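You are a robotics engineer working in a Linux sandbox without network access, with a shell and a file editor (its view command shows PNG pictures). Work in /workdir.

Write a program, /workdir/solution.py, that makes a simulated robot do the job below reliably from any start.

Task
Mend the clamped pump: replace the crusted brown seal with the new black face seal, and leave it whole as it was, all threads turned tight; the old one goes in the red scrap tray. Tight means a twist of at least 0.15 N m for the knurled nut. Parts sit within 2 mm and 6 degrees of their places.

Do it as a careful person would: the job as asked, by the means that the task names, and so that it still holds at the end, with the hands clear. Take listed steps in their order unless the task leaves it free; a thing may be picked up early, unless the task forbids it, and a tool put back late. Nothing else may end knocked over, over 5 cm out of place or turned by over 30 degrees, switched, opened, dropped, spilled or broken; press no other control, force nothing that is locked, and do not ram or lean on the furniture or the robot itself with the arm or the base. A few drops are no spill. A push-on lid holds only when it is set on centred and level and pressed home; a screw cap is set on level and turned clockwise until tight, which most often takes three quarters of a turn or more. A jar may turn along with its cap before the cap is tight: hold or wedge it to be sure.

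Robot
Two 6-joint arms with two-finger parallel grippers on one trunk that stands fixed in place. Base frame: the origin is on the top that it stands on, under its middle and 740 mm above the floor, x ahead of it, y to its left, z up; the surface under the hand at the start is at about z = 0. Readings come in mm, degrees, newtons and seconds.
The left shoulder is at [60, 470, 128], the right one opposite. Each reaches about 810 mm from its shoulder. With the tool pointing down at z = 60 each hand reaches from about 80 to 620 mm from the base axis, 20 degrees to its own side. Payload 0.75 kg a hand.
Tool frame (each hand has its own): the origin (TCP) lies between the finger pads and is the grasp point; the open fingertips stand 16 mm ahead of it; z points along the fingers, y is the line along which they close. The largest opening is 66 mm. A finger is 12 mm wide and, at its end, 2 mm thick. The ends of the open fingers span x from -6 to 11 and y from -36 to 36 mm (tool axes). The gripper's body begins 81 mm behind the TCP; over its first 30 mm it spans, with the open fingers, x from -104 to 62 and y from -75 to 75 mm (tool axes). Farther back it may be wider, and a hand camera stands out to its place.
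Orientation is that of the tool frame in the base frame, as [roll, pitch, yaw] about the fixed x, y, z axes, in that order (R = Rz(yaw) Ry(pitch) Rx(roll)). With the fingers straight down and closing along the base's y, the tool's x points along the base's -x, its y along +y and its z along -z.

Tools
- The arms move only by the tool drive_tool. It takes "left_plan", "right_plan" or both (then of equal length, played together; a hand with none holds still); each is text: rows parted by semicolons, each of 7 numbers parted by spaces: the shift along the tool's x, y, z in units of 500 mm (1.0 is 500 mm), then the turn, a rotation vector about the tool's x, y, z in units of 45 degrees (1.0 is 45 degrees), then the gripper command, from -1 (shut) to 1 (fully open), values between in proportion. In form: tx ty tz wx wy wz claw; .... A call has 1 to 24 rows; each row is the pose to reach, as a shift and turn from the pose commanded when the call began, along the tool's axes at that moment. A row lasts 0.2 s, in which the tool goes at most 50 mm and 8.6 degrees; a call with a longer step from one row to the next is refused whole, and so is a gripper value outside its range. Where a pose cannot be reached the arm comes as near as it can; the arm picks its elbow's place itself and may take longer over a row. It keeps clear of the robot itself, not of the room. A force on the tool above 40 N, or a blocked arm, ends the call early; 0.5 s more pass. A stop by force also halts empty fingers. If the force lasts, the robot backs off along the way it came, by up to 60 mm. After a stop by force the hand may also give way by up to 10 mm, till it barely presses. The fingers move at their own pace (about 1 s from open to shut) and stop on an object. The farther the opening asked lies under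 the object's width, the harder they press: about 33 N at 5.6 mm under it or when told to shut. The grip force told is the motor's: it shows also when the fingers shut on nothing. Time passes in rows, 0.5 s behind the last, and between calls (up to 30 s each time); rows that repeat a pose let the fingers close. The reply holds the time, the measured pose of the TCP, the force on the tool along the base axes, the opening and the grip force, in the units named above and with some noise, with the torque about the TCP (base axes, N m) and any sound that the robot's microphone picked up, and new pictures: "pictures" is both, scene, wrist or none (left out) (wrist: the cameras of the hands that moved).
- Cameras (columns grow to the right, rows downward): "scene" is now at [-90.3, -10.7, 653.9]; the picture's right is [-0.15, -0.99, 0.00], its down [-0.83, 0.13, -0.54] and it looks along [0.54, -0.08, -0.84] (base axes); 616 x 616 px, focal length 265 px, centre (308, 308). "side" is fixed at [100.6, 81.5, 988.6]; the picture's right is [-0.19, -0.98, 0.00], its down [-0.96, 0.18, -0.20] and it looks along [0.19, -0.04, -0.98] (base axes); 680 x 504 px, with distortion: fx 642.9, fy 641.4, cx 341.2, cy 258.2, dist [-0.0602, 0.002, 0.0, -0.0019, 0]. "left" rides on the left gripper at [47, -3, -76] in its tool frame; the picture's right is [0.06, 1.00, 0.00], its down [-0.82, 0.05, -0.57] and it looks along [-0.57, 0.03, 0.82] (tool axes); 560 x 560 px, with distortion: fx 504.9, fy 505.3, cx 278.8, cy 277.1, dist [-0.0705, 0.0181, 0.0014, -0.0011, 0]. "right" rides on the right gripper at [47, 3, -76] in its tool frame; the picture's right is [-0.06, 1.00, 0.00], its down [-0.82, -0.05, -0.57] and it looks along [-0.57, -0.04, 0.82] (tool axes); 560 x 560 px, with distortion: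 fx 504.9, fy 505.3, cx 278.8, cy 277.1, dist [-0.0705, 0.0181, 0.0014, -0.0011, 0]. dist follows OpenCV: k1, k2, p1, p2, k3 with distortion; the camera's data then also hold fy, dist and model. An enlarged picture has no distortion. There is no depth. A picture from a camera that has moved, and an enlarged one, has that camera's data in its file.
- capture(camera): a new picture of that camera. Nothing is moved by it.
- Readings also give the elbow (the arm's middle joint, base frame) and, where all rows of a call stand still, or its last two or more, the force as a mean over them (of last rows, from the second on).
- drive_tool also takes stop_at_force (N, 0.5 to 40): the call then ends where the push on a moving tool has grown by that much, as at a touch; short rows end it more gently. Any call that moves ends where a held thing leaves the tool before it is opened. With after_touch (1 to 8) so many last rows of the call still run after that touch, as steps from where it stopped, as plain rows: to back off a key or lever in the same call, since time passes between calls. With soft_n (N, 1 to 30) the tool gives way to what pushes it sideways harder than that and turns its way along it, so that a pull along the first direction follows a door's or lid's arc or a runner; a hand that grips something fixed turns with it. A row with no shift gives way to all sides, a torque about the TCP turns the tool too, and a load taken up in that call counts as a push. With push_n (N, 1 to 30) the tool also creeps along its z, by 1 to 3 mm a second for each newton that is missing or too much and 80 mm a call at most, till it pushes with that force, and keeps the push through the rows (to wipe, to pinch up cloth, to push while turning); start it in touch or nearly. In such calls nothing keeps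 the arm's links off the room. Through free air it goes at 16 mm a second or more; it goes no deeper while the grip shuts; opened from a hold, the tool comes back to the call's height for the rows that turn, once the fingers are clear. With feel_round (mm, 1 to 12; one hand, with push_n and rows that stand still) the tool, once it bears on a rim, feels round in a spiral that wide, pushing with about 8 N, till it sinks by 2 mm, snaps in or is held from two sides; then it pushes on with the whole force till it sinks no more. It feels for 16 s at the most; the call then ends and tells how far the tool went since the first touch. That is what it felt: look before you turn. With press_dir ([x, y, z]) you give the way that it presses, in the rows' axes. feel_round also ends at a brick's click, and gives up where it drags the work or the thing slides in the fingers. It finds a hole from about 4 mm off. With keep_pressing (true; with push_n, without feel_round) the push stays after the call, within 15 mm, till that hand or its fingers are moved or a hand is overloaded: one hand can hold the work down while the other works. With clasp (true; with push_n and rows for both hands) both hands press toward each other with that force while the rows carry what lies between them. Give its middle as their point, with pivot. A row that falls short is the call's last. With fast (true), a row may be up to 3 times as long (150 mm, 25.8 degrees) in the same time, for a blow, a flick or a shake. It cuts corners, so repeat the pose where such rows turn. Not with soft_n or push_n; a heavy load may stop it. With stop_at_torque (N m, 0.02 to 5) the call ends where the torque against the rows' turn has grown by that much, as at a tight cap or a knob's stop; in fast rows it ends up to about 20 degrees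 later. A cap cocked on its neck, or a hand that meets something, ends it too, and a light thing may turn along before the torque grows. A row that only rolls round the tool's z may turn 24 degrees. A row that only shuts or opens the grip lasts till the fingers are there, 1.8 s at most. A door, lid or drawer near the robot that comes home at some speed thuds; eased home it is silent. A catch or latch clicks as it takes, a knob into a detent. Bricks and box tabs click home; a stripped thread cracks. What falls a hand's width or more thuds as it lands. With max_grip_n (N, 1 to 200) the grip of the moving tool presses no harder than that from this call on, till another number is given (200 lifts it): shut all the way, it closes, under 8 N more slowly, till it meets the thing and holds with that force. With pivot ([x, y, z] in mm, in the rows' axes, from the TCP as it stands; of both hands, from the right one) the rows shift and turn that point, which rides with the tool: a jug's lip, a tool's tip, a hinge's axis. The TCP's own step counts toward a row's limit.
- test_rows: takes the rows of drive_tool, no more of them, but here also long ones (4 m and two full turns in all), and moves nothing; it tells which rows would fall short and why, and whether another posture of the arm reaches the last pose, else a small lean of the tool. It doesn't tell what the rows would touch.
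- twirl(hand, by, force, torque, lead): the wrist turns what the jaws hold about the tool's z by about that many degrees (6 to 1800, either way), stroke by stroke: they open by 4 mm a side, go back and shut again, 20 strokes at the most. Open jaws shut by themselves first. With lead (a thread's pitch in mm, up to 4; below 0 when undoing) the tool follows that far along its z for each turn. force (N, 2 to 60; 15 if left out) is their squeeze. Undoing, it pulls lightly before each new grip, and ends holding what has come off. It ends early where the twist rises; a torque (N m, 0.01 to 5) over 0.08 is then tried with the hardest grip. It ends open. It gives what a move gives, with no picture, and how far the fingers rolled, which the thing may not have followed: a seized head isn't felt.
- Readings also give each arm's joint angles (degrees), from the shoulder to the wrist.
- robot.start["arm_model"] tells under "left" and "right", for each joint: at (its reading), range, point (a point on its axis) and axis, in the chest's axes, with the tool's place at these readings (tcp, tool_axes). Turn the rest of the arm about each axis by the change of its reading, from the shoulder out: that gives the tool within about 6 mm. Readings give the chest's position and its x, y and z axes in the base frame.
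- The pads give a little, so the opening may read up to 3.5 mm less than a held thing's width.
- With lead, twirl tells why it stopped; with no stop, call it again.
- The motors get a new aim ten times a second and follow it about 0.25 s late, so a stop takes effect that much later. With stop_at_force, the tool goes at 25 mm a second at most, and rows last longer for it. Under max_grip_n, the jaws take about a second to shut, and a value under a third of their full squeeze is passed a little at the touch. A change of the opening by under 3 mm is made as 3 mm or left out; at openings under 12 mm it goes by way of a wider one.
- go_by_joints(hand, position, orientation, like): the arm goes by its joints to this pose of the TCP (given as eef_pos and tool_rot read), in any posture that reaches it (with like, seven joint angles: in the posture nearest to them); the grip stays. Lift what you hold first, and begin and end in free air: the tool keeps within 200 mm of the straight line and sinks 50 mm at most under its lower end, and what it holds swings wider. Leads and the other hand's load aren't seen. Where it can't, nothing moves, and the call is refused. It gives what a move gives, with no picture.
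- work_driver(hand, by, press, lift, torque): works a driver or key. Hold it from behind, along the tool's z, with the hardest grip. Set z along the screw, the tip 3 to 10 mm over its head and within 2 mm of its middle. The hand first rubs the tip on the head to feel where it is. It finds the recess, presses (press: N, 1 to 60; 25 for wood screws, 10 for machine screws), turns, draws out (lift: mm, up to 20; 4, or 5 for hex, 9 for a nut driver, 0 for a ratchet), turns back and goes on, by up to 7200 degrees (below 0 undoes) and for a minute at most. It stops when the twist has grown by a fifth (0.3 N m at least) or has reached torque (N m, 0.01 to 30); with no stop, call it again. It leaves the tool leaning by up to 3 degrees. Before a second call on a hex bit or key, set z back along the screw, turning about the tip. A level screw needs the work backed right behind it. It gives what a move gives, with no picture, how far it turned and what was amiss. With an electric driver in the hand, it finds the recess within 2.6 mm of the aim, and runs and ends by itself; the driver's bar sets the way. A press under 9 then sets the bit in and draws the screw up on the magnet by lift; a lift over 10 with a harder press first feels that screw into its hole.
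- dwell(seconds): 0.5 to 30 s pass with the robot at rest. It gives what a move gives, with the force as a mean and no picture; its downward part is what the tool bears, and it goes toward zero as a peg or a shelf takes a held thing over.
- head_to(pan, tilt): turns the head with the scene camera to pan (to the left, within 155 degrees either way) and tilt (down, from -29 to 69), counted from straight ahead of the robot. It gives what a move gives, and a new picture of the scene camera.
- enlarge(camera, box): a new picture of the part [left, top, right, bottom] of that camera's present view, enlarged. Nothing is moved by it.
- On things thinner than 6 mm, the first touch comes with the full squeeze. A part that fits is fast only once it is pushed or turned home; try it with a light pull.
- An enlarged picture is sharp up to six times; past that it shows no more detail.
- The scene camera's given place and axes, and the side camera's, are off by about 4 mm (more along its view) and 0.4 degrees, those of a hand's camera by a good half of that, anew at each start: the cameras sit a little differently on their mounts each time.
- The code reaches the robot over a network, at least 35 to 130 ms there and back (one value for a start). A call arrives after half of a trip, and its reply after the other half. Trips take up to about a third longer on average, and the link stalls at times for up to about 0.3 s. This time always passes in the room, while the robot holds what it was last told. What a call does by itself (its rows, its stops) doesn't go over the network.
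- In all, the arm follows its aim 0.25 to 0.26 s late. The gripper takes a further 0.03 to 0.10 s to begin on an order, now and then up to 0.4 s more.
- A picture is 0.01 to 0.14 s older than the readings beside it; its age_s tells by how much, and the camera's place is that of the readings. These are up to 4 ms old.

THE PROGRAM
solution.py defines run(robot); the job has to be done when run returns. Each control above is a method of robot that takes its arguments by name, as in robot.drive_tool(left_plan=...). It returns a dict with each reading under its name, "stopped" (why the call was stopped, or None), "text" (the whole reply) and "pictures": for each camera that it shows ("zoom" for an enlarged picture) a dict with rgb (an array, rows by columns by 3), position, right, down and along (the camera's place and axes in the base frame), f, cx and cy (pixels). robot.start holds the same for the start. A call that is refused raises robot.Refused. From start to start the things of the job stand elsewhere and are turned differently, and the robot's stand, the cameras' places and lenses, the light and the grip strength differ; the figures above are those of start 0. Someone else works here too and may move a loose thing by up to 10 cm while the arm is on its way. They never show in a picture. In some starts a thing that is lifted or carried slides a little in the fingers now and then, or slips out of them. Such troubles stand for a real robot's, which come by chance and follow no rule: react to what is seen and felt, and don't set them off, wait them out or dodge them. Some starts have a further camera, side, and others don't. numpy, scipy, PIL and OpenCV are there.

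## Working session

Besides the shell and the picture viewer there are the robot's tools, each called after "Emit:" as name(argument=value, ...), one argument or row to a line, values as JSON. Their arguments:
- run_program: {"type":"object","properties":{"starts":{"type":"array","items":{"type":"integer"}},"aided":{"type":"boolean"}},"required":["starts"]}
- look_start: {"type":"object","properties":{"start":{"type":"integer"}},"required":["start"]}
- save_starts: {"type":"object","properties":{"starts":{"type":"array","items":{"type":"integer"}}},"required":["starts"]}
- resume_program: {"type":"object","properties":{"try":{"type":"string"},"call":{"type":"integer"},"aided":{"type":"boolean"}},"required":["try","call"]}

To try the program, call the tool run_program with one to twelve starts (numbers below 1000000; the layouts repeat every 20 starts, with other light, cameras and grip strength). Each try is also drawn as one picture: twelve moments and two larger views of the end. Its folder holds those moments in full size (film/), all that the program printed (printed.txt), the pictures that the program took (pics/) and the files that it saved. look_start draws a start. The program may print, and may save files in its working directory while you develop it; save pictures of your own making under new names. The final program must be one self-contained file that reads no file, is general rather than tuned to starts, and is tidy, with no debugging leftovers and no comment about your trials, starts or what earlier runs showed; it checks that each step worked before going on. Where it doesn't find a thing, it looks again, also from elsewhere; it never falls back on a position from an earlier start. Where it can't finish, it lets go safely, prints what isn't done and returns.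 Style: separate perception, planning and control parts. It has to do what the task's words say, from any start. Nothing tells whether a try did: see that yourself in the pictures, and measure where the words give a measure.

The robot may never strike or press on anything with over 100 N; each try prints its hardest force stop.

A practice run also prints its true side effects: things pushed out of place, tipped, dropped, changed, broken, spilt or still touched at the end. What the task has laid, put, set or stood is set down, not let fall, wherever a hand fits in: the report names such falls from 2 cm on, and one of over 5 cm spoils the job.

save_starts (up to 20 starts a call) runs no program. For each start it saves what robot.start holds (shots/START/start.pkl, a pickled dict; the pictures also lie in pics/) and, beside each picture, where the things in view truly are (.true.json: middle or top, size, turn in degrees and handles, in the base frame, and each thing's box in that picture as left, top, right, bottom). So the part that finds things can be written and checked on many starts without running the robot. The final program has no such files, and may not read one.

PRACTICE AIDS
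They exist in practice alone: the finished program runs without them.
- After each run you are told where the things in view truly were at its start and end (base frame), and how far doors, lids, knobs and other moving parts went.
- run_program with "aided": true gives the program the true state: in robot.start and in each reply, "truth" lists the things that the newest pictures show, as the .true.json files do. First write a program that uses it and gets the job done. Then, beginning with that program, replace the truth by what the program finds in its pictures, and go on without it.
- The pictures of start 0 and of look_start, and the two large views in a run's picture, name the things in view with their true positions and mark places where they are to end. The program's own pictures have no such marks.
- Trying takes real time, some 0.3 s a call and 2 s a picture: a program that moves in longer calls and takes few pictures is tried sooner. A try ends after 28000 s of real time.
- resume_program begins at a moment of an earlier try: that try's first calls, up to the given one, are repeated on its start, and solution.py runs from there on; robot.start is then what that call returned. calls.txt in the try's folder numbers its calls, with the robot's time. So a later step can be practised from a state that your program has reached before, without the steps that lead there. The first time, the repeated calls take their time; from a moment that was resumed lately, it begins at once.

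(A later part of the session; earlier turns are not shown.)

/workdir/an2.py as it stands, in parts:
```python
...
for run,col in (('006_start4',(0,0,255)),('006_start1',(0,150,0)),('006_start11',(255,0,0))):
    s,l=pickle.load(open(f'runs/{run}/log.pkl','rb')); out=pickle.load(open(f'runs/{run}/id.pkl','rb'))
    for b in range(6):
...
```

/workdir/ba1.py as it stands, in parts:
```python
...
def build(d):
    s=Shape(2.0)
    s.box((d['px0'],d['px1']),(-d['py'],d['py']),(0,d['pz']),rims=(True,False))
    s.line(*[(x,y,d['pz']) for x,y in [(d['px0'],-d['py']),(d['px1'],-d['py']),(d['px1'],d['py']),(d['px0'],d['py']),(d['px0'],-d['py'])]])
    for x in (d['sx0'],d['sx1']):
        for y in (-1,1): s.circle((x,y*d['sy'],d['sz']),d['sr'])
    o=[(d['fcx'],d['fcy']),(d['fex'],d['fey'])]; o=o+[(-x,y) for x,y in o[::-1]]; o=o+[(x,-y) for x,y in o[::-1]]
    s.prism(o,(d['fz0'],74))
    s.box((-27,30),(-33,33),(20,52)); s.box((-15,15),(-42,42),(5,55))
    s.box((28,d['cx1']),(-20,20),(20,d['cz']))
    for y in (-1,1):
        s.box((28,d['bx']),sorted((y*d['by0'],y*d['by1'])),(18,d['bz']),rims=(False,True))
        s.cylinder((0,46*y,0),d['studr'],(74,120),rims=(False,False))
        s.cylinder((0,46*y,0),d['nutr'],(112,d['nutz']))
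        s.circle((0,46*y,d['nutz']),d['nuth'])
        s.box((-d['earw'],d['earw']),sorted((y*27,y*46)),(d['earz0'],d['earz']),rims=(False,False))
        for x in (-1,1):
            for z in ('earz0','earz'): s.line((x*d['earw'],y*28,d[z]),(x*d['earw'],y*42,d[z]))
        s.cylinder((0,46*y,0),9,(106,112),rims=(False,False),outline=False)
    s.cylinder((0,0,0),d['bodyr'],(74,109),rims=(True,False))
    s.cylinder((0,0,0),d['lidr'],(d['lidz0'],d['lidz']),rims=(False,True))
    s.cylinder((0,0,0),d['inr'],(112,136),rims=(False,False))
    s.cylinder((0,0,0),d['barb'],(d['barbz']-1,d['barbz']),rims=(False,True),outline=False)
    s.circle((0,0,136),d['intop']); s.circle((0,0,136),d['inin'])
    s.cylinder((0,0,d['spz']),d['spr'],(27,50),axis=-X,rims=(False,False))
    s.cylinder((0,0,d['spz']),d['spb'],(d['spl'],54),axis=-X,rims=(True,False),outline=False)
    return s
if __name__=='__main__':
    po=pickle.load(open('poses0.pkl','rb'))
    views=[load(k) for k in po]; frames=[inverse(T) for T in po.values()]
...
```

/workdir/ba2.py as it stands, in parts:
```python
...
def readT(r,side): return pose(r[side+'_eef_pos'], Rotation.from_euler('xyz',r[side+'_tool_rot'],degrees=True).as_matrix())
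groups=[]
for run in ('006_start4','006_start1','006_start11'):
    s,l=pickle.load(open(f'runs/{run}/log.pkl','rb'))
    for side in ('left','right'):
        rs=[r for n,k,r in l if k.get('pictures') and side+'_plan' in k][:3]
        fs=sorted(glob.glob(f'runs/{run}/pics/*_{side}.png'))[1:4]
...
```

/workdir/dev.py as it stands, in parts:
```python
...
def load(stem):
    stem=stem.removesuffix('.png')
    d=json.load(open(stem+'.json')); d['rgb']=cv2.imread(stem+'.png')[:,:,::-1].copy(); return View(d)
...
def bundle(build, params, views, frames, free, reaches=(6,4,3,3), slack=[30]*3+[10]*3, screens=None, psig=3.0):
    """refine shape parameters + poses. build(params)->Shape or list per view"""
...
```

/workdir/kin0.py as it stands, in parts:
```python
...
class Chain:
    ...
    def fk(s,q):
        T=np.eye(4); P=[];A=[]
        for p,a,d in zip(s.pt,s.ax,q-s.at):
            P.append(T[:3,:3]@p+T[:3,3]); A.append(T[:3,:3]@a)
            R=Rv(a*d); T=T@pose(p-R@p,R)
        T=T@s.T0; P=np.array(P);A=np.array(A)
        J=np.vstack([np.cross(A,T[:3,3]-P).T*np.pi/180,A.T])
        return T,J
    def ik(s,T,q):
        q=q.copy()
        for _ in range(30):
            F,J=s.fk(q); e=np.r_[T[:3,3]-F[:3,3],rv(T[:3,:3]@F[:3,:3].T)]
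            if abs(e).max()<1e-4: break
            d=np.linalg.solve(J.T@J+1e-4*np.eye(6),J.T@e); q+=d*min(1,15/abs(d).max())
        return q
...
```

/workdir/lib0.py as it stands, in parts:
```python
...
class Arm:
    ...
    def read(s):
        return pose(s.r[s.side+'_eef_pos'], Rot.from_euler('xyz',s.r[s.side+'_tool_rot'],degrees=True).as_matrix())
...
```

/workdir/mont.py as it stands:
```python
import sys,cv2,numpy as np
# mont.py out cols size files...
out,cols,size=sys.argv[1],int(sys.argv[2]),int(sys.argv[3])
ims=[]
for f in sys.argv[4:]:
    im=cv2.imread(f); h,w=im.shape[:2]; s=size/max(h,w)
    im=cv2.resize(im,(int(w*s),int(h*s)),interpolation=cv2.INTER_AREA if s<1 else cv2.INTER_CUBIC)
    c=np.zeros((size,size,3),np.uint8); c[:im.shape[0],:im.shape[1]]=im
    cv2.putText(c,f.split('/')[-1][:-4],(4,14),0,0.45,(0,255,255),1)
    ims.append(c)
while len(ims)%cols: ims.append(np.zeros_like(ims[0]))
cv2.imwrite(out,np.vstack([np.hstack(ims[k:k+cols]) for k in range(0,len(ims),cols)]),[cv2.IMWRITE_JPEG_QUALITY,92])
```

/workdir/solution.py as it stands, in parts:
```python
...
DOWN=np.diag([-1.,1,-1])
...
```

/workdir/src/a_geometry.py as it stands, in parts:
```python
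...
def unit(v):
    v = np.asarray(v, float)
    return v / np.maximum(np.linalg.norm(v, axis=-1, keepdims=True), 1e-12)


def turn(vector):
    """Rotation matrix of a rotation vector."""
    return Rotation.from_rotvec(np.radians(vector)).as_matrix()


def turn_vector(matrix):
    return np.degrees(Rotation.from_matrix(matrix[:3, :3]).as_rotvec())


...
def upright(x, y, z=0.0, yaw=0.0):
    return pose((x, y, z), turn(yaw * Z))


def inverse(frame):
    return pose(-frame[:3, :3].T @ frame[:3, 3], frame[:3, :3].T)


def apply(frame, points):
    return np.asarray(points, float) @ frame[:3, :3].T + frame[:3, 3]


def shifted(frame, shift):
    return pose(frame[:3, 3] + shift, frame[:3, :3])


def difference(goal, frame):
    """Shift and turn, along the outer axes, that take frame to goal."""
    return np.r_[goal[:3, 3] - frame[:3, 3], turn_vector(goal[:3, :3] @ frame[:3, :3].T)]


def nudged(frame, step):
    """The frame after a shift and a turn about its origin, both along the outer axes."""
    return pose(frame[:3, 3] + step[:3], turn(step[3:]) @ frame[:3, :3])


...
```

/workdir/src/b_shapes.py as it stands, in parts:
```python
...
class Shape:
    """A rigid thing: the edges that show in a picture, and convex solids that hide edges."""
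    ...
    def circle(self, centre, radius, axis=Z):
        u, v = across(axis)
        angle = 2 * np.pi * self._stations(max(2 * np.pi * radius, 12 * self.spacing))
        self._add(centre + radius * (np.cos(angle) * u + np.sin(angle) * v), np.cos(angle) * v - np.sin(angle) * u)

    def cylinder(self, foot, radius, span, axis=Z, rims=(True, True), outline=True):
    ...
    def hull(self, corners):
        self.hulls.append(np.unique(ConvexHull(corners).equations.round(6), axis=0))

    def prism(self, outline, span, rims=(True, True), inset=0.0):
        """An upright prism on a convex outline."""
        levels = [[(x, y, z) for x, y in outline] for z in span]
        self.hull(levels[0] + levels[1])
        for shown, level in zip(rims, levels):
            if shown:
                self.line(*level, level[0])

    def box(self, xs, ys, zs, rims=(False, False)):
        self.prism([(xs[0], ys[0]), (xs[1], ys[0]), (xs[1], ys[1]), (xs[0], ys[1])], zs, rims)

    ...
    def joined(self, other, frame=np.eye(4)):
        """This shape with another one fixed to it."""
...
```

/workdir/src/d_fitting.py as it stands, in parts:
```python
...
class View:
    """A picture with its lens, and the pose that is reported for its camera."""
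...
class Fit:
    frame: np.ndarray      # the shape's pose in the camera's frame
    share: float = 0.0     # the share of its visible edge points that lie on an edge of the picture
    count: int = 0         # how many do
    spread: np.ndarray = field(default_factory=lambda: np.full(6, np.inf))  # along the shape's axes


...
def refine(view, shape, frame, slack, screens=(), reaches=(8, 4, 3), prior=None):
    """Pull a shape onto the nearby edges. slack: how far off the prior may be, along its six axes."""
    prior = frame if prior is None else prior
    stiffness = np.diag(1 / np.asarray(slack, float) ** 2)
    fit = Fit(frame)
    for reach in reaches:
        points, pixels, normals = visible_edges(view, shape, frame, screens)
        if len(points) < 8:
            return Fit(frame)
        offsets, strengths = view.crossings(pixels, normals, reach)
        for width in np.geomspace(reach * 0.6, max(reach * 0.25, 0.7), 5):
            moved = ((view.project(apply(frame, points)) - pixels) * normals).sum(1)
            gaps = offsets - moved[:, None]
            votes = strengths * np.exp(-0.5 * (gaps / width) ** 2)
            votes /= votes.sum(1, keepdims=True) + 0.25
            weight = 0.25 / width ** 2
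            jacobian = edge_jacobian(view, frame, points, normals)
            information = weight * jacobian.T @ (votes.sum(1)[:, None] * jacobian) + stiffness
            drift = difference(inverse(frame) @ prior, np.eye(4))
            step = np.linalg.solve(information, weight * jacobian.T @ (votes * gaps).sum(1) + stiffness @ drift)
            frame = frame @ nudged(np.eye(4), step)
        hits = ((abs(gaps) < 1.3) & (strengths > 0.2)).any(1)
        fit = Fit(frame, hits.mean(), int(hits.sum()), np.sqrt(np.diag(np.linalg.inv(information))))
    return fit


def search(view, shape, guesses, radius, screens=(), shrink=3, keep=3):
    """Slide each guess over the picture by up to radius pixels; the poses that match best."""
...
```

```bash
cd /workdir; cat > ba3.py <<'EOF'
from dev import *
import ba1, kin0
from scipy.optimize import least_squares
P,frames=pickle.load(open('ba1.pkl','rb'))
po=pickle.load(open('poses0.pkl','rb')); views=[load(k) for k in po]
src=open('ba1.py').read().replace("(112,d['nutz'])","(d['nutz0'],d['nutz'])").replace("if __name__=='__main__':","if 0:")
src=src.replace("s.cylinder((0,0,0),d['bodyr'],(74,109),rims=(True,False))","s.cylinder((0,0,0),d['bodyr'],(74,109),rims=(True,False)); s.circle((0,0,d['lidtz']),d['lidt'])")
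ns={}; exec(src,ns); build=ns['build']
P.update(nutz0=115.5,inr=14,barb=14.9,barbz=132.5,lidt=27,lidtz=112,lidz=111)
P,frames=bundle(build,P,views,frames,[k for k in P if k not in('nutz','lidz0','cx1','cz')],reaches=(5,4,3,3,3))
pickle.dump((P,frames),open('ba3.pkl','wb'))
s,l=pickle.load(open('runs/005_start4/log.pkl','rb')); C=kin0.Chain(s,'right')
rs=[r for n,k,r in l if k.get('pictures')][:9]
d,Ts=pickle.load(open('ba2.pkl','rb')); tool_in_cam=Ts[1]
Q=[C.ik(kin0.readT(r,'right'),np.array(r['right_joint angles'])[C.keep]) for r in rs]
M=[upright(285,-50)@inverse(f) for f in frames]
for free in (0,1):
  def res(x):
    tc=tool_in_cam@nudged(np.eye(4),x[9:15]*free)
    r=[difference(m@tc,shifted(C.fk(q+x[:6])[0],x[6:9])) for q,m in zip(Q,M)]
    return np.r_[(np.array(r)*[1,1,1,3,3,3]).ravel(),x[:6]/5,x[6:9]/1,x[9:12]/20,x[12:15]/2]
  S=least_squares(res,np.zeros(15)); print(S.x); print(S.fun[:54].reshape(-1,6)/[1,1,1,3,3,3])
print(np.array([difference(m@tool_in_cam,C.fk(q)[0]) for q,m in zip(Q,M)]))
# friction statistics
A=[]
for run in ('006_start4','006_start1','006_start11'):
    s,l=pickle.load(open(f'runs/{run}/log.pkl','rb')); out=pickle.load(open(f'runs/{run}/id.pkl','rb'))
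    for b in range(6):
        blk=out[b*28:(b+1)*28]; C=kin0.Chain(s,blk[0][0])
        qc=np.array([o[2] for o in blk]); q=np.array([np.array(o[3])[C.keep] for o in blk]); e=qc-q; dq=np.diff(q,axis=0); dc=np.diff(qc,axis=0)
        row=[]
        for j in range(6):
            for sg in (1,-1):
                k=[i for i in range(1,27) if sg*dq[i,j]>0.1 and sg*dc[i,j]>0 and (sg*dq[i-1,j]>0.05 or j==1)]
                row+=[e[1:][k,j].mean(),e[1:][k,j].std()]
        A.append(row)
A=np.array(A).reshape(3,2,3,6,2,2)
for p in range(3): print('posture',p,'\n',np.nanmean(A[:,:,p],axis=(0,1)).reshape(6,4).T)
EOF
python3 ba3.py 2>&1 | grep -v Warn
```

```text
shares [0.87 0.86 0.87 0.89 0.87 0.91 0.81 0.88 0.88]
px0=-49.93(0.05) px1=54.42(0.07) py=74.80(0.08) pz=5.35(0.24) sx0=-38.97(0.06) sx1=43.98(0.10) sy=63.96(0.11) sz=7.30(0.33) sr=3.91(0.03) fex=7.98(0.04) fey=54.81(0.04) fcx=28.89(0.03) fcy=14.08(0.08) fz0=66.17(0.09) spz=92.93(0.07) spr=9.50(0.02) spb=10.25(0.04) spl=50.51(0.03) bx=55.67(0.07) by0=20.00(0.03) by1=21.92(0.03) bz=62.29(0.12) lidr=27.95(0.01) lidz=111.42(0.04) lidt=27.00(0.01) bodyr=27.94(0.02) inr=14.05(0.03) barb=15.01(0.01) barbz=132.94(0.06) intop=13.19(0.01) inin=10.93(0.01) earw=7.67(0.02) earz=112.61(0.06) earz0=104.23(0.09) nutr=10.82(0.01) nuth=2.83(0.02) studr=2.39(0.03) nutz0=115.79(0.06) lidtz=112.90(0.04)
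[ 1.17 -0.49  0.76 -0.87 -2.87 -7.22 -1.08 -1.   -0.45  0.    0.    0.    0.    0.    0.  ]
[[-0.41  0.43  0.01  0.25 -0.12  0.05]
 [-0.55  1.47  0.75 -0.12 -0.03 -0.03]
 [-0.48 -0.97 -0.25  0.4  -0.15 -0.07]
 [-0.15 -0.25  0.09  0.17  0.05  0.07]
 [ 0.17 -0.58  0.01 -0.02  0.18  0.  ]
 [-0.05 -1.23 -0.19  0.    0.43 -0.15]
 [ 0.54 -0.5  -0.03 -0.24  0.22 -0.01]
 [-0.41  0.38 -0.22  0.1  -0.29 -0.02]
 [ 0.27  0.26 -0.62 -0.11 -0.38 -0.08]]
[ 1.2  -0.42  0.44 -0.95 -2.53 -6.21 -0.84 -0.84 -0.27 -0.61 -0.18 -1.27  0.29  0.11  0.99]
[[-0.06  0.18  0.06  0.06 -0.02  0.04]
 [-0.74  1.09  0.81 -0.32  0.11 -0.04]
 [ 0.27 -1.04 -0.3   0.22 -0.05 -0.08]
 [ 0.08 -0.05  0.12  0.02 -0.1   0.06]
 [-0.03 -0.12  0.04  0.02 -0.11 -0.01]
 [-0.01 -0.2  -0.3   0.04  0.15 -0.04]
 [-0.1  -0.12  0.    0.04 -0.03 -0.01]
 [-0.27 -0.22 -0.16  0.05  0.   -0.02]
 [ 0.01 -0.36 -0.54  0.08 -0.05 -0.07]]
[[-4.43  8.49 -0.33  2.13 -2.07  8.44]
 [-6.81  9.76  1.5  -0.35 -1.21  8.98]
 [-4.26  7.64 -1.96  3.8  -2.29  7.39]
 [-3.88  7.78 -0.49  2.12 -1.78  8.49]
 [-3.32  7.52 -0.55  1.86 -1.68  8.43]
 [-3.93  7.73 -1.54  1.85  0.28  8.18]
 [-2.88  7.87 -0.51  1.6  -1.65  8.4 ]
 [-4.65  8.78 -0.36  1.96 -2.28  8.33]
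 [-4.02  9.05 -0.61  1.71 -2.36  8.2 ]]
posture 0 
 [[ 0.11 -0.21  0.11  0.15  0.19  0.19]
 [ 0.07  0.1   0.17  0.11  0.14  0.13]
 [-0.14 -2.48 -0.76 -0.19 -0.33 -0.22]
 [ 0.07  0.11  0.18  0.1   0.16  0.15]]
posture 1 
 [[ 0.14  0.03  0.11  0.14  0.24  0.14]
 [ 0.08  0.1   0.11  0.12  0.12  0.16]
 [-0.11 -1.72 -0.78 -0.18 -0.26 -0.11]
 [ 0.07  0.09  0.1   0.1   0.13  0.17]]
posture 2 
 [[ 0.09  0.08  0.15  0.12  0.23  0.11]
 [ 0.09  0.11  0.13  0.14  0.16  0.17]
 [-0.13 -1.62 -0.74 -0.15 -0.34 -0.11]
 [ 0.07  0.11  0.12  0.14  0.14  0.17]]
```

```bash
cd /workdir; cat > an3.py <<'EOF'
from kin0 import *
D=[]
for run in ('006_start4','006_start1','006_start11'):
    s,l=pickle.load(open(f'runs/{run}/log.pkl','rb')); out=pickle.load(open(f'runs/{run}/id.pkl','rb'))
    for b in range(6):
        blk=out[b*28:(b+1)*28]; C=Chain(s,blk[0][0]); E=[];TA=[];TB=[]
        for o in blk:
            q=np.array(o[3])[C.keep]; T,J=C.fk(q); E.append(o[2]-q)
            TA.append(J[:3].T@np.array(o[5])*180/np.pi/1000); TB.append(J[3:].T@np.array(o[6]))
        E,TA,TB=map(np.array,(E,TA,TB))
        if run=='006_start4' or b==0:
          txt=''
          for j in range(6):
            A=np.c_[TA[:,j],TB[:,j],np.ones(28)]; x=np.linalg.lstsq(A,E[:,j],rcond=None)[0]
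            txt+=f' | {x[0]:5.2f} {x[1]:5.2f} {x[2]:5.2f} r{np.std(A@x-E[:,j]):.2f}/{E[:,j].std():.2f}'
          print(txt)
EOF
python3 an3.py
```

```text
 | -0.18  2.14 -0.02 r0.12/0.14 | -0.39 -5.09 -1.26 r0.71/0.88 | -0.13  0.04 -0.16 r0.23/0.45 | -0.06 -2.57 -0.03 r0.13/0.22 |  0.04 -0.78 -0.09 r0.18/0.27 | 977.35  0.19 -0.05 r0.16/0.22
 | -0.11  2.72 -0.05 r0.11/0.17 | -0.93 -5.52 -0.57 r0.36/0.66 | -0.17 -0.49 -0.28 r0.11/0.37 | -0.46 -2.04 -0.01 r0.14/0.26 |  0.06 -0.40 -0.05 r0.11/0.19 | -1032.79 -2.54 -0.05 r0.16/0.20
 | -0.11  1.09 -0.04 r0.11/0.13 | -0.31 -3.77 -0.65 r0.40/0.67 | -0.09  1.28 -0.31 r0.19/0.49 | -0.35 -1.68 -0.05 r0.15/0.23 |  0.06 -1.19  0.01 r0.24/0.38 | -159.21 -0.78  0.02 r0.17/0.18
 | -0.25  2.19 -0.03 r0.10/0.15 | -0.71 -6.18 -0.92 r0.58/0.92 | -0.24 -1.24 -0.41 r0.24/0.50 | -0.68 -1.64  0.01 r0.12/0.21 |  0.15 -0.02  0.04 r0.23/0.37 | 210.30 -1.57  0.01 r0.15/0.29
 | -0.21  1.42  0.03 r0.15/0.18 | -0.89 -4.78 -0.59 r0.29/0.68 | -0.04  1.22 -0.32 r0.16/0.43 | -0.28 -1.53  0.01 r0.13/0.20 |  0.01 -1.05 -0.07 r0.14/0.30 | 310.24  2.12 -0.00 r0.17/0.23
 | -0.24  2.38 -0.01 r0.11/0.20 | -0.93 -5.05 -0.47 r0.28/0.71 | -0.18 -0.40 -0.27 r0.20/0.43 | -0.03 -1.70  0.04 r0.15/0.20 |  0.23  0.11 -0.08 r0.19/0.33 | 292.91 -1.75  0.03 r0.16/0.28
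 | -0.10  1.35 -0.02 r0.09/0.10 | -0.94 -6.98 -0.90 r0.42/0.86 | -0.06  0.79 -0.27 r0.20/0.43 | -0.49 -2.89  0.08 r0.15/0.25 | -0.02 -1.30 -0.08 r0.18/0.34 | 182.68 -3.07 -0.06 r0.14/0.24
 | -0.16  0.60  0.01 r0.10/0.12 | -0.35 -5.11 -1.36 r0.61/0.81 | -0.08  0.51 -0.32 r0.20/0.37 | -0.45 -2.23 -0.05 r0.14/0.23 | -0.01 -0.98 -0.13 r0.18/0.24 | 79.94 -4.07  0.04 r0.15/0.23
```

```bash
cd /workdir/src; cat > c_parts.py <<'EOF'
from b_shapes import *
# ======================================================================
# Perception: the things of the job, each upright with its origin under its middle
# ======================================================================

STUD_SPAN = 46.0    # from the shaft to either stud
FLANGE_TOP = 74.0
FINGER_TIP = 16.2   # ahead of the TCP


def pump_shape():
    shape = Shape(2.0)
    shape.box((-49.9, 54.5), (-74.8, 74.8), (0, 5.3), rims=(True, True))
    for x in (-39, 44):
        for y in (-64, 64):
            shape.circle((x, y, 7.3), 3.9)
    quarter = [(28.9, 14.1), (8, 54.8)]
    half = quarter + [(-x, y) for x, y in reversed(quarter)]
    shape.prism(half + [(x, -y) for x, y in reversed(half)], (66.2, FLANGE_TOP))
    shape.box((-27, 30), (-33, 33), (20, 54))
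    shape.box((-15, 15), (-42, 42), (5, 55))
    shape.box((28, 51), (-20, 20), (20, 58))
    for side in (-1, 1):
        shape.box((28, 55.7), sorted((side * 20, side * 21.9)), (18, 62.3), rims=(False, True))
        shape.cylinder((0, side * STUD_SPAN, 0), 2.4, (FLANGE_TOP, 119), rims=(False, False))
    return shape


def housing_shape():
    shape = Shape(2.0)
    shape.cylinder((0, 0, 0), 27.95, (0, 37.4))
    shape.circle((0, 0, 38.9), 27)
    shape.cylinder((0, 0, 0), 14.05, (37.4, 58), rims=(False, False))
    shape.cylinder((0, 0, 0), 15, (58, 58.9), rims=(False, True), outline=False)
    shape.cylinder((0, 0, 0), 13.2, (58.9, 62), rims=(False, True), outline=False)
    shape.circle((0, 0, 62), 10.9)
    shape.cylinder((0, 0, 18.9), 9.5, (27, 50), axis=-X, rims=(False, False))
    shape.cylinder((0, 0, 18.9), 10.25, (50.5, 54), axis=-X, rims=(True, False), outline=False)
    for side in (-1, 1):
        shape.box((-7.7, 7.7), sorted((side * 27, side * STUD_SPAN)), (30.2, 38.6))
        shape.cylinder((0, side * STUD_SPAN, 0), 9, (30.2, 38), rims=(False, False), outline=False)
        for x in (-7.7, 7.7):
            for z in (30.2, 38.6):
                shape.line((x, side * 28, z), (x, side * 41, z))
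    return shape


def nut_shape():
    shape = Shape(1.0)
    shape.cylinder((0, 0, 0), 10.82, (3.8, 12))
    shape.circle((0, 0, 12), 2.83)
    return shape


def finger_shape(opening):
    """Both fingers in the tool's frame."""
    shape = Shape(1.0)
    for side in (-1, 1):
        def at(x, y, z):
            return x, side * (opening / 2 + y), z
        shape.line(at(8.1, 0, FINGER_TIP), at(-1.7, -0.1, FINGER_TIP), at(-22.5, 5.7, -40))
        shape.line(at(8.1, 1.9, FINGER_TIP), at(15.4, 17.6, -20))
        shape.hull([at(x, y, FINGER_TIP) for x in (-1.7, 8.1) for y in (0, 1.9)]
                   + [at(x, y, -60) for x in (-29.9, 23.5) for y in (7.8, 35)])
    return shape


EOF
cat > f_arm.py <<'EOF'
from d_fitting import *
from c_parts import *
# ======================================================================
# Control: the arms
# ======================================================================

class Trouble(Exception):
    """A step did not work."""


class Chain:
    """An arm's kinematics, from the model that the robot gives."""

    def __init__(self, start, side):
        model, chest = start["arm_model"][side], np.array(start["chest position"])
        self.used = [i for i, (low, high) in enumerate(model["range"]) if high > low]
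        self.rest = np.array(model["at"])[self.used]
        self.limits = np.array(model["range"])[self.used]
        self.points = np.array(model["point"])[self.used] + chest
        self.axes = unit(np.array(model["axis"])[self.used])
        self.tool = pose(model["tcp"] + chest, Rotation.from_matrix(np.array(model["tool_axes"]).T).as_matrix())

    def forward(self, joints):
        """The tool's pose, and how it shifts and turns with each joint."""
        frame, points, axes = np.eye(4), [], []
        for point, axis, swing in zip(self.points, self.axes, turn(self.axes * (joints - self.rest)[:, None])):
            points.append(apply(frame, point))
            axes.append(frame[:3, :3] @ axis)
            frame = frame @ pose(point - swing @ point, swing)
        frame = frame @ self.tool
        return frame, np.vstack([np.radians(np.cross(axes, frame[:3, 3] - points)).T, np.transpose(axes)])

    def solve(self, goal, seed):
        """The joint angles near the seed that give this pose, or None if it is out of reach."""
        joints = np.array(seed, float)
        for _ in range(30):
            frame, jacobian = self.forward(joints)
            error = difference(goal, frame)
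            if abs(error).max() < 0.005:
                return joints
            step = np.linalg.solve(jacobian.T @ jacobian + 1e-3 * np.eye(6), jacobian.T @ error)
            joints += step * min(1, 20 / abs(step).max())
            joints[2] = max(joints[2], STRAIGHT_ELBOW + 3)
        return None


STRAIGHT_ELBOW = 11.2
FULL_OPENING = 66.0


class Link:
    """The robot's controls, with its latest readings."""

    def __init__(self, robot):
        self.robot, self.readings = robot, robot.start

    def call(self, control, **arguments):
        try:
            reply = getattr(self.robot, control)(**arguments)
        except self.robot.Refused as refusal:
            raise Trouble(f"{control} was refused: {refusal}") from refusal
        if "left_eef_pos" in reply:
            self.readings = reply
        return reply

    def picture(self, camera, box=None):
        if box is None:
            return View(self.call("capture", camera=camera)["pictures"][camera])
        return View(self.call("enlarge", camera=camera, box=[int(edge) for edge in box])["pictures"]["zoom"])


class Arm:
    """One arm. Poses are true poses: the readings, corrected by what its camera has seen."""

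    def __init__(self, link, side):
        self.link, self.side = link, side
        self.chain = Chain(link.robot.start, side)
        self.aim = self.read_pose()
        self.opening = FULL_OPENING
        self.camera = inverse(self.aim) @ View(link.robot.start["pictures"][side]).reported
        self.errors = np.zeros(9)  # of the six joints' readings, and of the shoulder's place
        self.doubt = np.diag(np.array([1.0, 1.0, 1.5, 2.0, 3.0, 5.0, 3.0, 3.0, 2.0]) ** 2)
        self.joints_at_fix = self.joints()
        self.trim = np.zeros((2, 6))

    # ---- where it is

    def reading(self, name):
        return self.link.readings[f"{self.side}_{name}"]

    def read_pose(self):
        return pose(self.reading("eef_pos"), Rotation.from_euler("xyz", self.reading("tool_rot"), True).as_matrix())

    def joints(self):
        coarse = np.array(self.reading("joint angles"))[self.chain.used]
        frame, jacobian = self.chain.forward(coarse)
        weights = np.r_[[10] * 3, [15] * 3, [8] * 6]
        error = np.r_[difference(self.read_pose(), frame), np.zeros(6)]
        return coarse + np.linalg.lstsq(np.vstack([jacobian, np.eye(6)]) * weights[:, None], error * weights)[0]

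    def pose_at(self, joints):
        return shifted(self.chain.forward(joints + self.errors[:6])[0], self.errors[6:])

    def pose(self):
        return self.pose_at(self.joints())

    def eye(self):
        return self.pose() @ self.camera

    def width(self):
        return self.reading("gripper_width")

    def solve(self, goal, seed):
        joints = self.chain.solve(shifted(goal, -self.errors[6:]), seed + self.errors[:6])
        return None if joints is None else joints - self.errors[:6]

    def postures(self, goal):
        """The joint angles that give this pose, with the hand rolled either way, the nearest first."""
        now, base = self.joints(), self.chain.points[0]
        towards = math.degrees(math.atan2(goal[1, 3] - base[1], goal[0, 3] - base[0]))
        seed = np.array([towards * self.chain.axes[0, 2], 15, 75, 0, 90, 0.0])
        spin = turn_vector(self.chain.forward(seed)[0][:3, :3].T @ goal[:3, :3])[2]
        seed[5] = spin * np.sign(self.chain.axes[5] @ self.chain.tool[:3, 2])
        joints = self.solve(goal, seed)
        if joints is None:
            return []
        options = [joints + 360 * laps * np.eye(6)[5] for laps in (-1, 0, 1)]
        low, high = (self.chain.limits + (4, -4)).T
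        return sorted((q for q in options if (q > low).all() and (q < high).all()), key=lambda q: abs(q[5] - now[5]))

    def correct(self, seen, information, place):
        """Learn from a fixed thing at this place that the camera saw at that pose."""
        joints = self.joints()
        travel = min(abs(joints - self.joints_at_fix).max(), 60)
        self.doubt += np.diag(np.r_[[0.01] * 3, [0.03] * 3, [0.15] * 3] ** 2 * (1 + travel / 2))
        self.joints_at_fix = joints
        noise = np.linalg.inv(information + 1e-4 * np.eye(6)) + np.diag([0.05] * 3 + [0.03] * 3) ** 2
        before = self.errors.copy()
        for _ in range(3):
            def miss(errors):
                eye = shifted(self.chain.forward(joints + errors[:6])[0], errors[6:]) @ self.camera
                return difference(inverse(place) @ eye @ seen, np.eye(4))
            now = miss(self.errors)
            slope = np.column_stack([(miss(self.errors + 0.01 * way) - now) / 0.01 for way in np.eye(9)])
            gain = self.doubt @ slope.T @ np.linalg.inv(slope @ self.doubt @ slope.T + noise)
            self.errors = before - gain @ (now + slope @ (before - self.errors))
        self.doubt = (np.eye(9) - gain @ slope) @ self.doubt

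    # ---- moving it

    def leads(self, joints):
        """How far each joint's aim has to lie ahead of it, against friction and sag: going down, going up."""
        reach = np.linalg.norm((self.chain.forward(joints)[0][:3, 3] - self.chain.points[0])[:2])
        return self.trim + [[-0.12, -0.0055 * reach, -0.76, -0.16, -0.3, -0.15],
                            [0.12, 0.55 - 0.0017 * reach, 0.12, 0.16, 0.22, 0.15]]

    def drive(self, aims, **options):
        """Send these poses as rows, in as many calls as it takes."""
        claw = float(np.clip(2 * self.opening / FULL_OPENING - 1, -1, 1))
        reply = None
        for first in range(0, len(aims), 24):
            steps = [inverse(self.aim) @ aim for aim in aims[first:first + 24]]
            rows = [[*(step[:3, 3] / 500), *(turn_vector(step) / 45), claw] for step in steps]
            plan = "; ".join(" ".join(f"{value:.6f}" for value in row) for row in rows)
            reply = self.link.call("drive_tool", **{f"{self.side}_plan": plan}, **options)
            self.aim = self.aim @ steps[-1]
            if reply["stopped"]:
                break
        return reply

    def line(self, start, end, step):
        """Joint angles along the straight line between two postures."""
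        first, last = self.pose_at(start)[:3, 3], self.pose_at(end)[:3, 3]
        swing = abs(end - start)
        count = max(1, math.ceil(max(np.linalg.norm(last - first) / step, (swing[:5].max() + swing[5]) / 6)))
        path = []
        for share in np.arange(1, count + 1) / count:
            seed = start + share * (end - start)
            joints = self.solve(pose(first + share * (last - first), self.pose_at(seed)[:3, :3]), seed)
            if joints is None:
                raise Trouble(f"the {self.side} arm can't reach along its way")
            path.append(joints)
        return path

    def move(self, goal, step=22.0, learn=True, **options):
        """Go straight to a pose, or to a posture, with each joint's aim ahead of it by its friction."""
        start = self.joints()
        end = goal if goal.ndim == 1 else self.solve(goal, start)
        if end is None:
            raise Trouble(f"the {self.side} arm can't reach {goal[:3, 3].round()}")
        path = self.line(start, end, step)
        ways, aims = np.zeros(6), []
        for before, joints in zip([start] + path, path):
            ways = np.where(abs(joints - before) > 0.03 / len(path), np.sign(joints - before), ways)
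            low, high = self.leads(joints)
            aims.append(self.chain.forward(joints + (low + high) / 2 + ways * (high - low) / 2)[0])
        rest = self.chain.forward(end + (low + high) / 2)[0]
        reply = self.drive(aims + [aims[-1]] * 2 + [rest], **options)
        if learn and not reply["stopped"]:
            miss = np.clip(end - self.joints(), -0.6, 0.6)
            self.trim += miss * (0.15 * abs(ways) + 0.3 * np.array([ways < 0, ways > 0]))
        return reply

    def settle(self, goal, within=0.5, height=1.0, angle=0.5, tries=6, point=(0, 0, FINGER_TIP)):
        """Repeat a move until this point of the tool lies where it should."""
        for _ in range(tries):
            now = self.pose()
            miss = apply(goal, point) - apply(now, point)
            if np.linalg.norm(miss[:2]) < within and abs(miss[2]) < height and \
                    np.linalg.norm(difference(goal, now)[3:]) < angle:
                return True
            self.move(goal)
        return False

    def anchor(self):
        """In free air: give the arm an absolute aim where it stands, after a call that left its aim unknown."""
        joints = self.joints()
        self.trim[:] = 0
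        self.aim = self.chain.forward(joints + self.leads(joints).mean(0))[0]
        self.link.call("go_by_joints", hand=self.side, position=self.aim[:3, 3].tolist(),
                       orientation=Rotation.from_matrix(self.aim[:3, :3]).as_euler("xyz", True).tolist(),
                       like=self.reading("joint angles"))

    def grip(self, opening, **options):
        self.opening = opening
        self.drive([self.aim] * 2, **options)
        return self.width()


EOF
python3 - <<'EOF'
s=open('d_fitting.py').read()
s=s.replace("    spread: np.ndarray = field(default_factory=lambda: np.full(6, np.inf))  # along the shape's axes\n","    information: np.ndarray = field(default_factory=lambda: np.zeros((6, 6)))  # along the shape's axes\n")
s=s.replace("np.sqrt(np.diag(np.linalg.inv(information))))","information - stiffness)")
open('d_fitting.py','w').write(s)
EOF
cd ..; cat > devlog.py <<'EOF'
import pickle,sys,os,time
class Log:
    """records every call; dev only"""
    def __init__(s, robot, base=0):
        s.r=robot; s.start=robot.start; s.Refused=robot.Refused; s.log=[]; s.base=base; s.truth=robot.start.get('truth'); s.pics=0
    def __getattr__(s,n):
        if n.startswith('__'): raise AttributeError(n)
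        f=getattr(s.r,n)
        def g(**k):
            r=f(**k)
            if r.get('truth'): s.truth=r['truth']
            s.log.append((n,k,{a:b for a,b in r.items() if a!='pictures'}))
            return r
        return g
    def n(s): return s.base+len(s.log)
    def save(s): pickle.dump((s.start,s.log),open('log.pkl','wb'))
    def find(s,name): return [t for t in s.truth if t['name']==name]
def brief(r):
    skip=('left_','right_','chest','head pan','clock','left joints allow','right joints allow')
    return ' | '.join(l for l in r['text'].split('\n') if not l.startswith(skip))
EOF
cat > exp.sh <<'EOF'
#!/bin/bash
# exp.sh file : make solution.py a dev experiment
{ echo "import sys; sys.path[:0]=['/workdir','/workdir/src']"; cat $1; } > /workdir/solution.py
EOF
chmod +x exp.sh
cat > e1.py <<'EOF'
from f_arm import *
from devlog import *
import dev
PUMP,HOUSING,NUT=pump_shape(),housing_shape(),nut_shape()
WHOLE=PUMP.joined(HOUSING,upright(0,0,74)).joined(NUT,upright(0,46,112)).joined(NUT,upright(0,-46,112))
def tips(p,yaw=0,tilt=0):
    R=turn(yaw*Z)@DOWN@turn(tilt*Y); return pose(np.array(p,float)-FINGER_TIP*R[:,2],R)
def fingers(A,v):
    T=inverse(A.camera); sh=finger_shape(A.width())
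    f=max((refine(v,sh,c,[2.5]*3+[.25]*3,prior=T) for c in search(v,sh,[T],45,shrink=2)),key=lambda f:f.count)
    print('fingers',difference(inverse(T)@f.frame,np.eye(4)),f.share); A.camera=inverse(f.frame)
def fix(A,place,shape,first=False,tag=''):
    v=A.link.picture(A.side); g=inverse(A.eye())@place; sc=[(finger_shape(A.width()),inverse(A.camera),1.0)]
    gs=[g@upright(0,0,0,y) for y in (-12,-8,-4,0,4,8,12)] if first else [g]
    fs=[refine(v,shape,c,[10]*3+[4]*3,sc) for c in search(v,shape,gs,100 if first else 25,sc,shrink=4 if first else 2,keep=4 if first else 2)]
    f=max(fs,key=lambda f:f.count); b=A.pose(); A.correct(f.frame,f.information,place)
    print('fix',tag,round(f.share,2),f.count,'jump',difference(A.pose(),b),'sd',np.sqrt(np.diag(np.linalg.inv(f.information))))
    return v,f
def run(robot):
    robot=Log(robot); link=Link(robot)
    try: main(robot,link)
    finally: robot.save()
def main(robot,link):
    c=robot.find('pump housing')[0]['centre']; place=upright(c[0]+13,c[1])
    A=Arm(link,'left' if c[1]>=0 else 'right'); B=Arm(link,'right' if c[1]>=0 else 'left'); sg=1 if c[1]>=0 else -1
    A.anchor(); B.anchor()
    B.move(B.postures(tips([260,-sg*380,250]))[0])
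    fingers(A,link.picture(A.side))
    A.move(A.postures(tips(apply(place,[-25,sg*15,175])))[0])
    fix(A,place,WHOLE,True); print(A.errors)
    rng=np.random.default_rng(0)
    for k in range(6):
        g=tips(apply(place,[0,sg*46,150])+rng.normal(0,6,3)*[1,1,0.5],yaw=rng.uniform(-40,40))
        for i in range(4):
            A.move(g); print('  miss',apply(g,[0,0,16])-apply(A.pose(),[0,0,16]),difference(g,A.pose())[3:])
        fix(A,place,WHOLE)
    print(A.errors,A.trim)
    A.grip(36)
    g=tips(apply(place,[0,sg*46,135])); A.move(g); fix(A,place,WHOLE); print(A.settle(g)); fix(A,place,WHOLE)
    g=tips(apply(place,[0,sg*46,116])); A.move(g,step=5); print(difference(g,A.pose())); fix(A,place,WHOLE); print(A.settle(g),difference(g,A.pose()))
    print(A.grip(0)); link.picture(A.side); print('call',robot.n(),difference(g,A.pose()))
    for k in range(4):
        r=link.call('twirl',hand=A.side,by=-360,lead=-1.0)
        print(brief(r),r['clock'],A.joints(),difference(g,A.pose()),A.width()); link.picture(A.side)
        print([ (t['centre'],t['yaw'],t['tilt']) for t in robot.find('knurled nut')])
        if A.width()<24: break
EOF
./exp.sh e1.py
```

```text
(no output)
```

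Emit:
run_program(
  starts=[4],
  aided=true,
)

```text
start 4: the program ran to its end; ended at 333 s after 57 calls; force stops 0; side effects: none; picture: runs/007_start4/film.png
truly, at the start (base frame, mm): black face seal middle [323.0, 94.0, 6.0], turned -141.0 degrees; pump housing middle [272.0, -50.0, 105.0], turned -90.0 degrees; pump impeller middle [285.0, -50.0, 96.0], turned -90.0 degrees; knurled nut middle [285.0, -4.0, 118.0], turned -90.0 degrees; knurled nut middle [285.0, -96.0, 118.0], turned -90.0 degrees; scrap top [225.0, -330.0, 4.0], turned -90.0 degrees; leaflet middle [536.0, -167.0, 133.0], turned -94.0 degrees; red scrap tray middle [225.0, -330.0, 14.0], turned -90.0 degrees; hose clip middle [575.0, 510.0, 6.0], turned -20.0 degrees; pipe elbow middle [615.0, 370.0, 24.0], turned -60.0 degrees
truly, at the end (base frame, mm): black face seal middle [323.0, 94.0, 6.0], turned -141.0 degrees; pump housing middle [272.0, -50.0, 105.0], turned -90.0 degrees; pump impeller middle [285.0, -50.0, 96.0], turned -90.0 degrees; knurled nut middle [285.0, -4.0, 118.0], turned -90.0 degrees; knurled nut middle [285.0, -96.0, 121.0], turned 57.0 degrees; scrap top [225.0, -330.0, 4.0], turned -90.0 degrees; leaflet middle [536.0, -167.0, 133.0], turned -94.0 degrees; red scrap tray middle [225.0, -330.0, 14.0], turned -90.0 degrees; hose clip middle [575.0, 510.0, 6.0], turned -20.0 degrees; pipe elbow middle [615.0, 370.0, 24.0], turned -60.0 degrees
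]
  miss [-1.41  0.65 -0.02] [ 0.06  0.17 -0.14]
  miss [-0.13  0.15 -0.09] [-0.03 -0.05 -0.15]
  miss [-0.13  0.15 -0.19] [-0.04 -0.05 -0.15]
  miss [-0.03  0.05 -0.29] [-0.05 -0.04  0.25]
fix  0.81 322 jump [ 0.12  0.28  0.02 -0.08 -0.02  0.03] sd [0.18 0.11 0.2  0.05 0.08 0.08]
  miss [ 0.76 -0.02 -0.28] [-0.02  0.01 -0.07]
  miss [ 0.47  0.21 -0.57] [ 0.05 -0.    0.03]
  miss [ 0.48 -0.08  1.23] [ 0.19 -0.09  0.03]
  miss [-0.89 -0.05 -0.02] [-0.04  0.18  0.05]
fix  0.86 361 jump [-0.27 -0.1   0.22 -0.    0.04  0.05] sd [0.19 0.11 0.19 0.06 0.09 0.09]
  miss [0.1  0.39 0.64] [-0.05 -0.06 -0.05]
  miss [0.28 0.14 0.44] [ 0.19  0.1  -0.05]
  miss [ 0.38 -0.49 -1.5 ] [-0.33  0.11 -0.04]
  miss [ 0.37  0.51 -1.06] [ 0.09  0.02 -0.05]
fix  0.86 400 jump [ 0.2  -0.27 -0.28  0.01  0.04  0.02] sd [0.18 0.11 0.16 0.06 0.09 0.08]
  miss [0.22 0.25 1.12] [ 0.12  0.02 -0.1 ]
  miss [0.09 0.2  0.49] [0.04 0.09 0.12]
  miss [ 0.11 -0.63 -0.22] [-0.06  0.09  0.12]
  miss [-0.3   0.41  0.3 ] [0.05 0.   0.1 ]
fix  0.86 503 jump [ 0.04 -0.03  0.09  0.09  0.04 -0.04] sd [0.13 0.08 0.13 0.04 0.07 0.06]
[ 1.19 -0.45  0.59 -0.95 -2.91 -7.12 -2.03 -1.65 -0.41] [[-0.07  0.27 -0.21  0.13  0.42 -0.14]
 [-0.04  0.11 -0.35 -0.07  0.09  0.04]]
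fix  0.85 342 jump [ 0.15  0.18 -0.11 -0.01 -0.03  0.03] sd [0.17 0.11 0.19 0.06 0.09 0.08]
True
fix  0.86 349 jump [-0.14 -0.15 -0.02 -0.03  0.02  0.01] sd [0.17 0.11 0.19 0.06 0.09 0.08]
[ 0.88  0.82 -0.23  0.06 -0.2   0.05]
fix  0.87 318 jump [ 0.22  0.11 -0.05 -0.   -0.05 -0.01] sd [0.15 0.09 0.17 0.05 0.09 0.07]
True [ 0.27  0.19 -0.31 -0.03 -0.05  0.05]
20.9
call 49 [ 0.28 -0.3  -0.11 -0.07 -0.04  0.05]
fingers rolled: -360.0 | strokes: 3 97.0 [  57.55   17.56   84.73    0.92   81.01 -113.81] [   0.41    2.85   -0.31   -0.35   -0.8  -179.67] 51.4
[([285.0, -4.0, 118.0], -90.0, 0), ([285.0, -96.0, 119.0], -91.0, 0)]
fingers rolled: -205.0 | strokes: 5 179.7 [  58.16   17.52   85.01    0.11   80.56 -170.72] [  1.78   1.75   0.79  -0.17   1.17 122.64] 65.5
[([285.0, -4.0, 118.0], -90.0, 0), ([285.0, -96.0, 120.0], 108.0, 0)]
fingers rolled: -341.0 | strokes: 5 265.6 [  58.64   17.72   84.32   -0.95   81.19 -157.79] [  1.26   0.78  -1.24  -0.99   2.34 134.87] 65.5
[([285.0, -4.0, 118.0], -90.0, 0), ([285.0, -96.0, 120.0], 100.0, 0)]
fingers rolled: -314.0 | strokes: 3 332.7 [  58.94   17.66   84.48   -1.67   80.55 -148.62] [  0.44  -0.51  -0.98  -2.35   2.53 143.55] 66.0
[([285.0, -4.0, 118.0], -90.0, 0), ([285.0, -96.0, 121.0], 57.0, 0)]
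```

```bash
cd /workdir; cat $(ls -d runs/* | tail -1)/printed.txt
```

```text
fingers [ 1.64  1.05  3.15 -0.01  0.07 -0.23] 1.0
fix  0.87 701 jump [-3.9   8.44  0.23  1.96 -2.21  8.32] sd [0.15 0.08 0.15 0.05 0.08 0.06]
[ 1.2  -0.42  0.55 -0.97 -2.9  -7.1  -1.76 -1.21 -0.44]
  miss [-0.04 -0.37 -0.15] [-0.29 -0.07  0.15]
  miss [-1.04  0.58 -0.86] [ 0.    0.18 -0.06]
  miss [1.13 1.4  2.72] [ 0.32 -0.02 -0.06]
  miss [ 0.65 -0.29 -0.02] [ 0.05 -0.02  0.03]
fix  0.81 344 jump [-0.36 -0.34 -0.18 -0.16 -0.07 -0.01] sd [0.16 0.11 0.18 0.05 0.08 0.08]
  miss [ 0.57 -1.04 -0.88] [-0.05 -0.01 -0.11]
  miss [ 0.1  -0.18 -1.91] [-0.2   0.17 -0.11]
  miss [ 0.15 -0.1  -0.27] [0.02 0.02 0.18]
  miss [ 0.38 -0.34 -0.37] [-0.14 -0.11  0.18]
fix  0.87 542 jump [-0.15 -0.1   0.22  0.16 -0.02 -0.03] sd [0.1  0.08 0.15 0.04 0.06 0.06]
  miss [-1.41  0.65 -0.02] [ 0.06  0.17 -0.14]
  miss [-0.13  0.15 -0.09] [-0.03 -0.05 -0.15]
  miss [-0.13  0.15 -0.19] [-0.04 -0.05 -0.15]
  miss [-0.03  0.05 -0.29] [-0.05 -0.04  0.25]
fix  0.81 322 jump [ 0.12  0.28  0.02 -0.08 -0.02  0.03] sd [0.18 0.11 0.2  0.05 0.08 0.08]
  miss [ 0.76 -0.02 -0.28] [-0.02  0.01 -0.07]
  miss [ 0.47  0.21 -0.57] [ 0.05 -0.    0.03]
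  miss [ 0.48 -0.08  1.23] [ 0.19 -0.09  0.03]
  miss [-0.89 -0.05 -0.02] [-0.04  0.18  0.05]
fix  0.86 361 jump [-0.27 -0.1   0.22 -0.    0.04  0.05] sd [0.19 0.11 0.19 0.06 0.09 0.09]
  miss [0.1  0.39 0.64] [-0.05 -0.06 -0.05]
  miss [0.28 0.14 0.44] [ 0.19  0.1  -0.05]
  miss [ 0.38 -0.49 -1.5 ] [-0.33  0.11 -0.04]
  miss [ 0.37  0.51 -1.06] [ 0.09  0.02 -0.05]
fix  0.86 400 jump [ 0.2  -0.27 -0.28  0.01  0.04  0.02] sd [0.18 0.11 0.16 0.06 0.09 0.08]
  miss [0.22 0.25 1.12] [ 0.12  0.02 -0.1 ]
  miss [0.09 0.2  0.49] [0.04 0.09 0.12]
  miss [ 0.11 -0.63 -0.22] [-0.06  0.09  0.12]
  miss [-0.3   0.41  0.3 ] [0.05 0.   0.1 ]
fix  0.86 503 jump [ 0.04 -0.03  0.09  0.09  0.04 -0.04] sd [0.13 0.08 0.13 0.04 0.07 0.06]
[ 1.19 -0.45  0.59 -0.95 -2.91 -7.12 -2.03 -1.65 -0.41] [[-0.07  0.27 -0.21  0.13  0.42 -0.14]
 [-0.04  0.11 -0.35 -0.07  0.09  0.04]]
fix  0.85 342 jump [ 0.15  0.18 -0.11 -0.01 -0.03  0.03] sd [0.17 0.11 0.19 0.06 0.09 0.08]
True
fix  0.86 349 jump [-0.14 -0.15 -0.02 -0.03  0.02  0.01] sd [0.17 0.11 0.19 0.06 0.09 0.08]
[ 0.88  0.82 -0.23  0.06 -0.2   0.05]
fix  0.87 318 jump [ 0.22  0.11 -0.05 -0.   -0.05 -0.01] sd [0.15 0.09 0.17 0.05 0.09 0.07]
True [ 0.27  0.19 -0.31 -0.03 -0.05  0.05]
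20.9
call 49 [ 0.28 -0.3  -0.11 -0.07 -0.04  0.05]
fingers rolled: -360.0 | strokes: 3 97.0 [  57.55   17.56   84.73    0.92   81.01 -113.81] [   0.41    2.85   -0.31   -0.35   -0.8  -179.67] 51.4
[([285.0, -4.0, 118.0], -90.0, 0), ([285.0, -96.0, 119.0], -91.0, 0)]
fingers rolled: -205.0 | strokes: 5 179.7 [  58.16   17.52   85.01    0.11   80.56 -170.72] [  1.78   1.75   0.79  -0.17   1.17 122.64] 65.5
[([285.0, -4.0, 118.0], -90.0, 0), ([285.0, -96.0, 120.0], 108.0, 0)]
fingers rolled: -341.0 | strokes: 5 265.6 [  58.64   17.72   84.32   -0.95   81.19 -157.79] [  1.26   0.78  -1.24  -0.99   2.34 134.87] 65.5
[([285.0, -4.0, 118.0], -90.0, 0), ([285.0, -96.0, 120.0], 100.0, 0)]
fingers rolled: -314.0 | strokes: 3 332.7 [  58.94   17.66   84.48   -1.67   80.55 -148.62] [  0.44  -0.51  -0.98  -2.35   2.53 143.55] 66.0
[([285.0, -4.0, 118.0], -90.0, 0), ([285.0, -96.0, 121.0], 57.0, 0)]
```

```bash
cd /workdir; R=$(ls -d runs/* | tail -1); python3 mont.py v/m.jpg 3 500 $(ls $R/pics/*_right.png | tail -6); tail -12 $R/calls.txt; python3 -c "
import pickle
s,l=pickle.load(open('$R/log.pkl','rb'))
print(l[-8][2]['text'])"
```

```text
46 62.8 s capture
47 64.3 s drive_tool
48 65.8 s drive_tool
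49 66.0 s capture
50 97.0 s twirl
51 97.1 s capture
52 179.7 s twirl
53 179.8 s capture
54 265.6 s twirl
55 265.7 s capture
56 332.7 s twirl
57 332.8 s capture
clock: 97.0
left_eef_pos: [260.2, 380.0, 266.1]
left_tool_rot: [-179.6, 0.1, -179.9]
left_force: [0.2, 0.0, -0.5]
left_mean force: [-0.06, 0.01, 0.08]
left_wrist_torque: [0.01, -0.01, 0.03]
left_gripper_width: 66.0
left_grasp_force: 0.1
left_joint angles: [23.9, -26.1, 0.0, 108.0, 0.3, 97.9, 24.0]
left_elbow: [-12.0, 502.0, 423.9]
right_eef_pos: [287.4, -106.6, 133.0]
right_tool_rot: [177.3, 2.2, -8.9]
right_force: [0.0, -4.0, 7.7]
right_mean force: [-0.7, -3.67, 5.57]
right_wrist_torque: [0.41, -0.03, 0.1]
right_gripper_width: 51.4
right_grasp_force: 0.0
right_joint angles: [57.5, 17.5, 0.0, 84.8, 0.9, 81.0, -113.8]
right_elbow: [138.9, -345.9, 396.1]
chest position: [0.1, -0.3, 128.1]
chest axes: [[1.0, 0.0, 0.0001], [0.0, 1.0, 0.0], [-0.0001, 0.0, 1.0]]
head pan, tilt: [-18.4, 59.6]
fingers rolled: -360.0
strokes: 3
```

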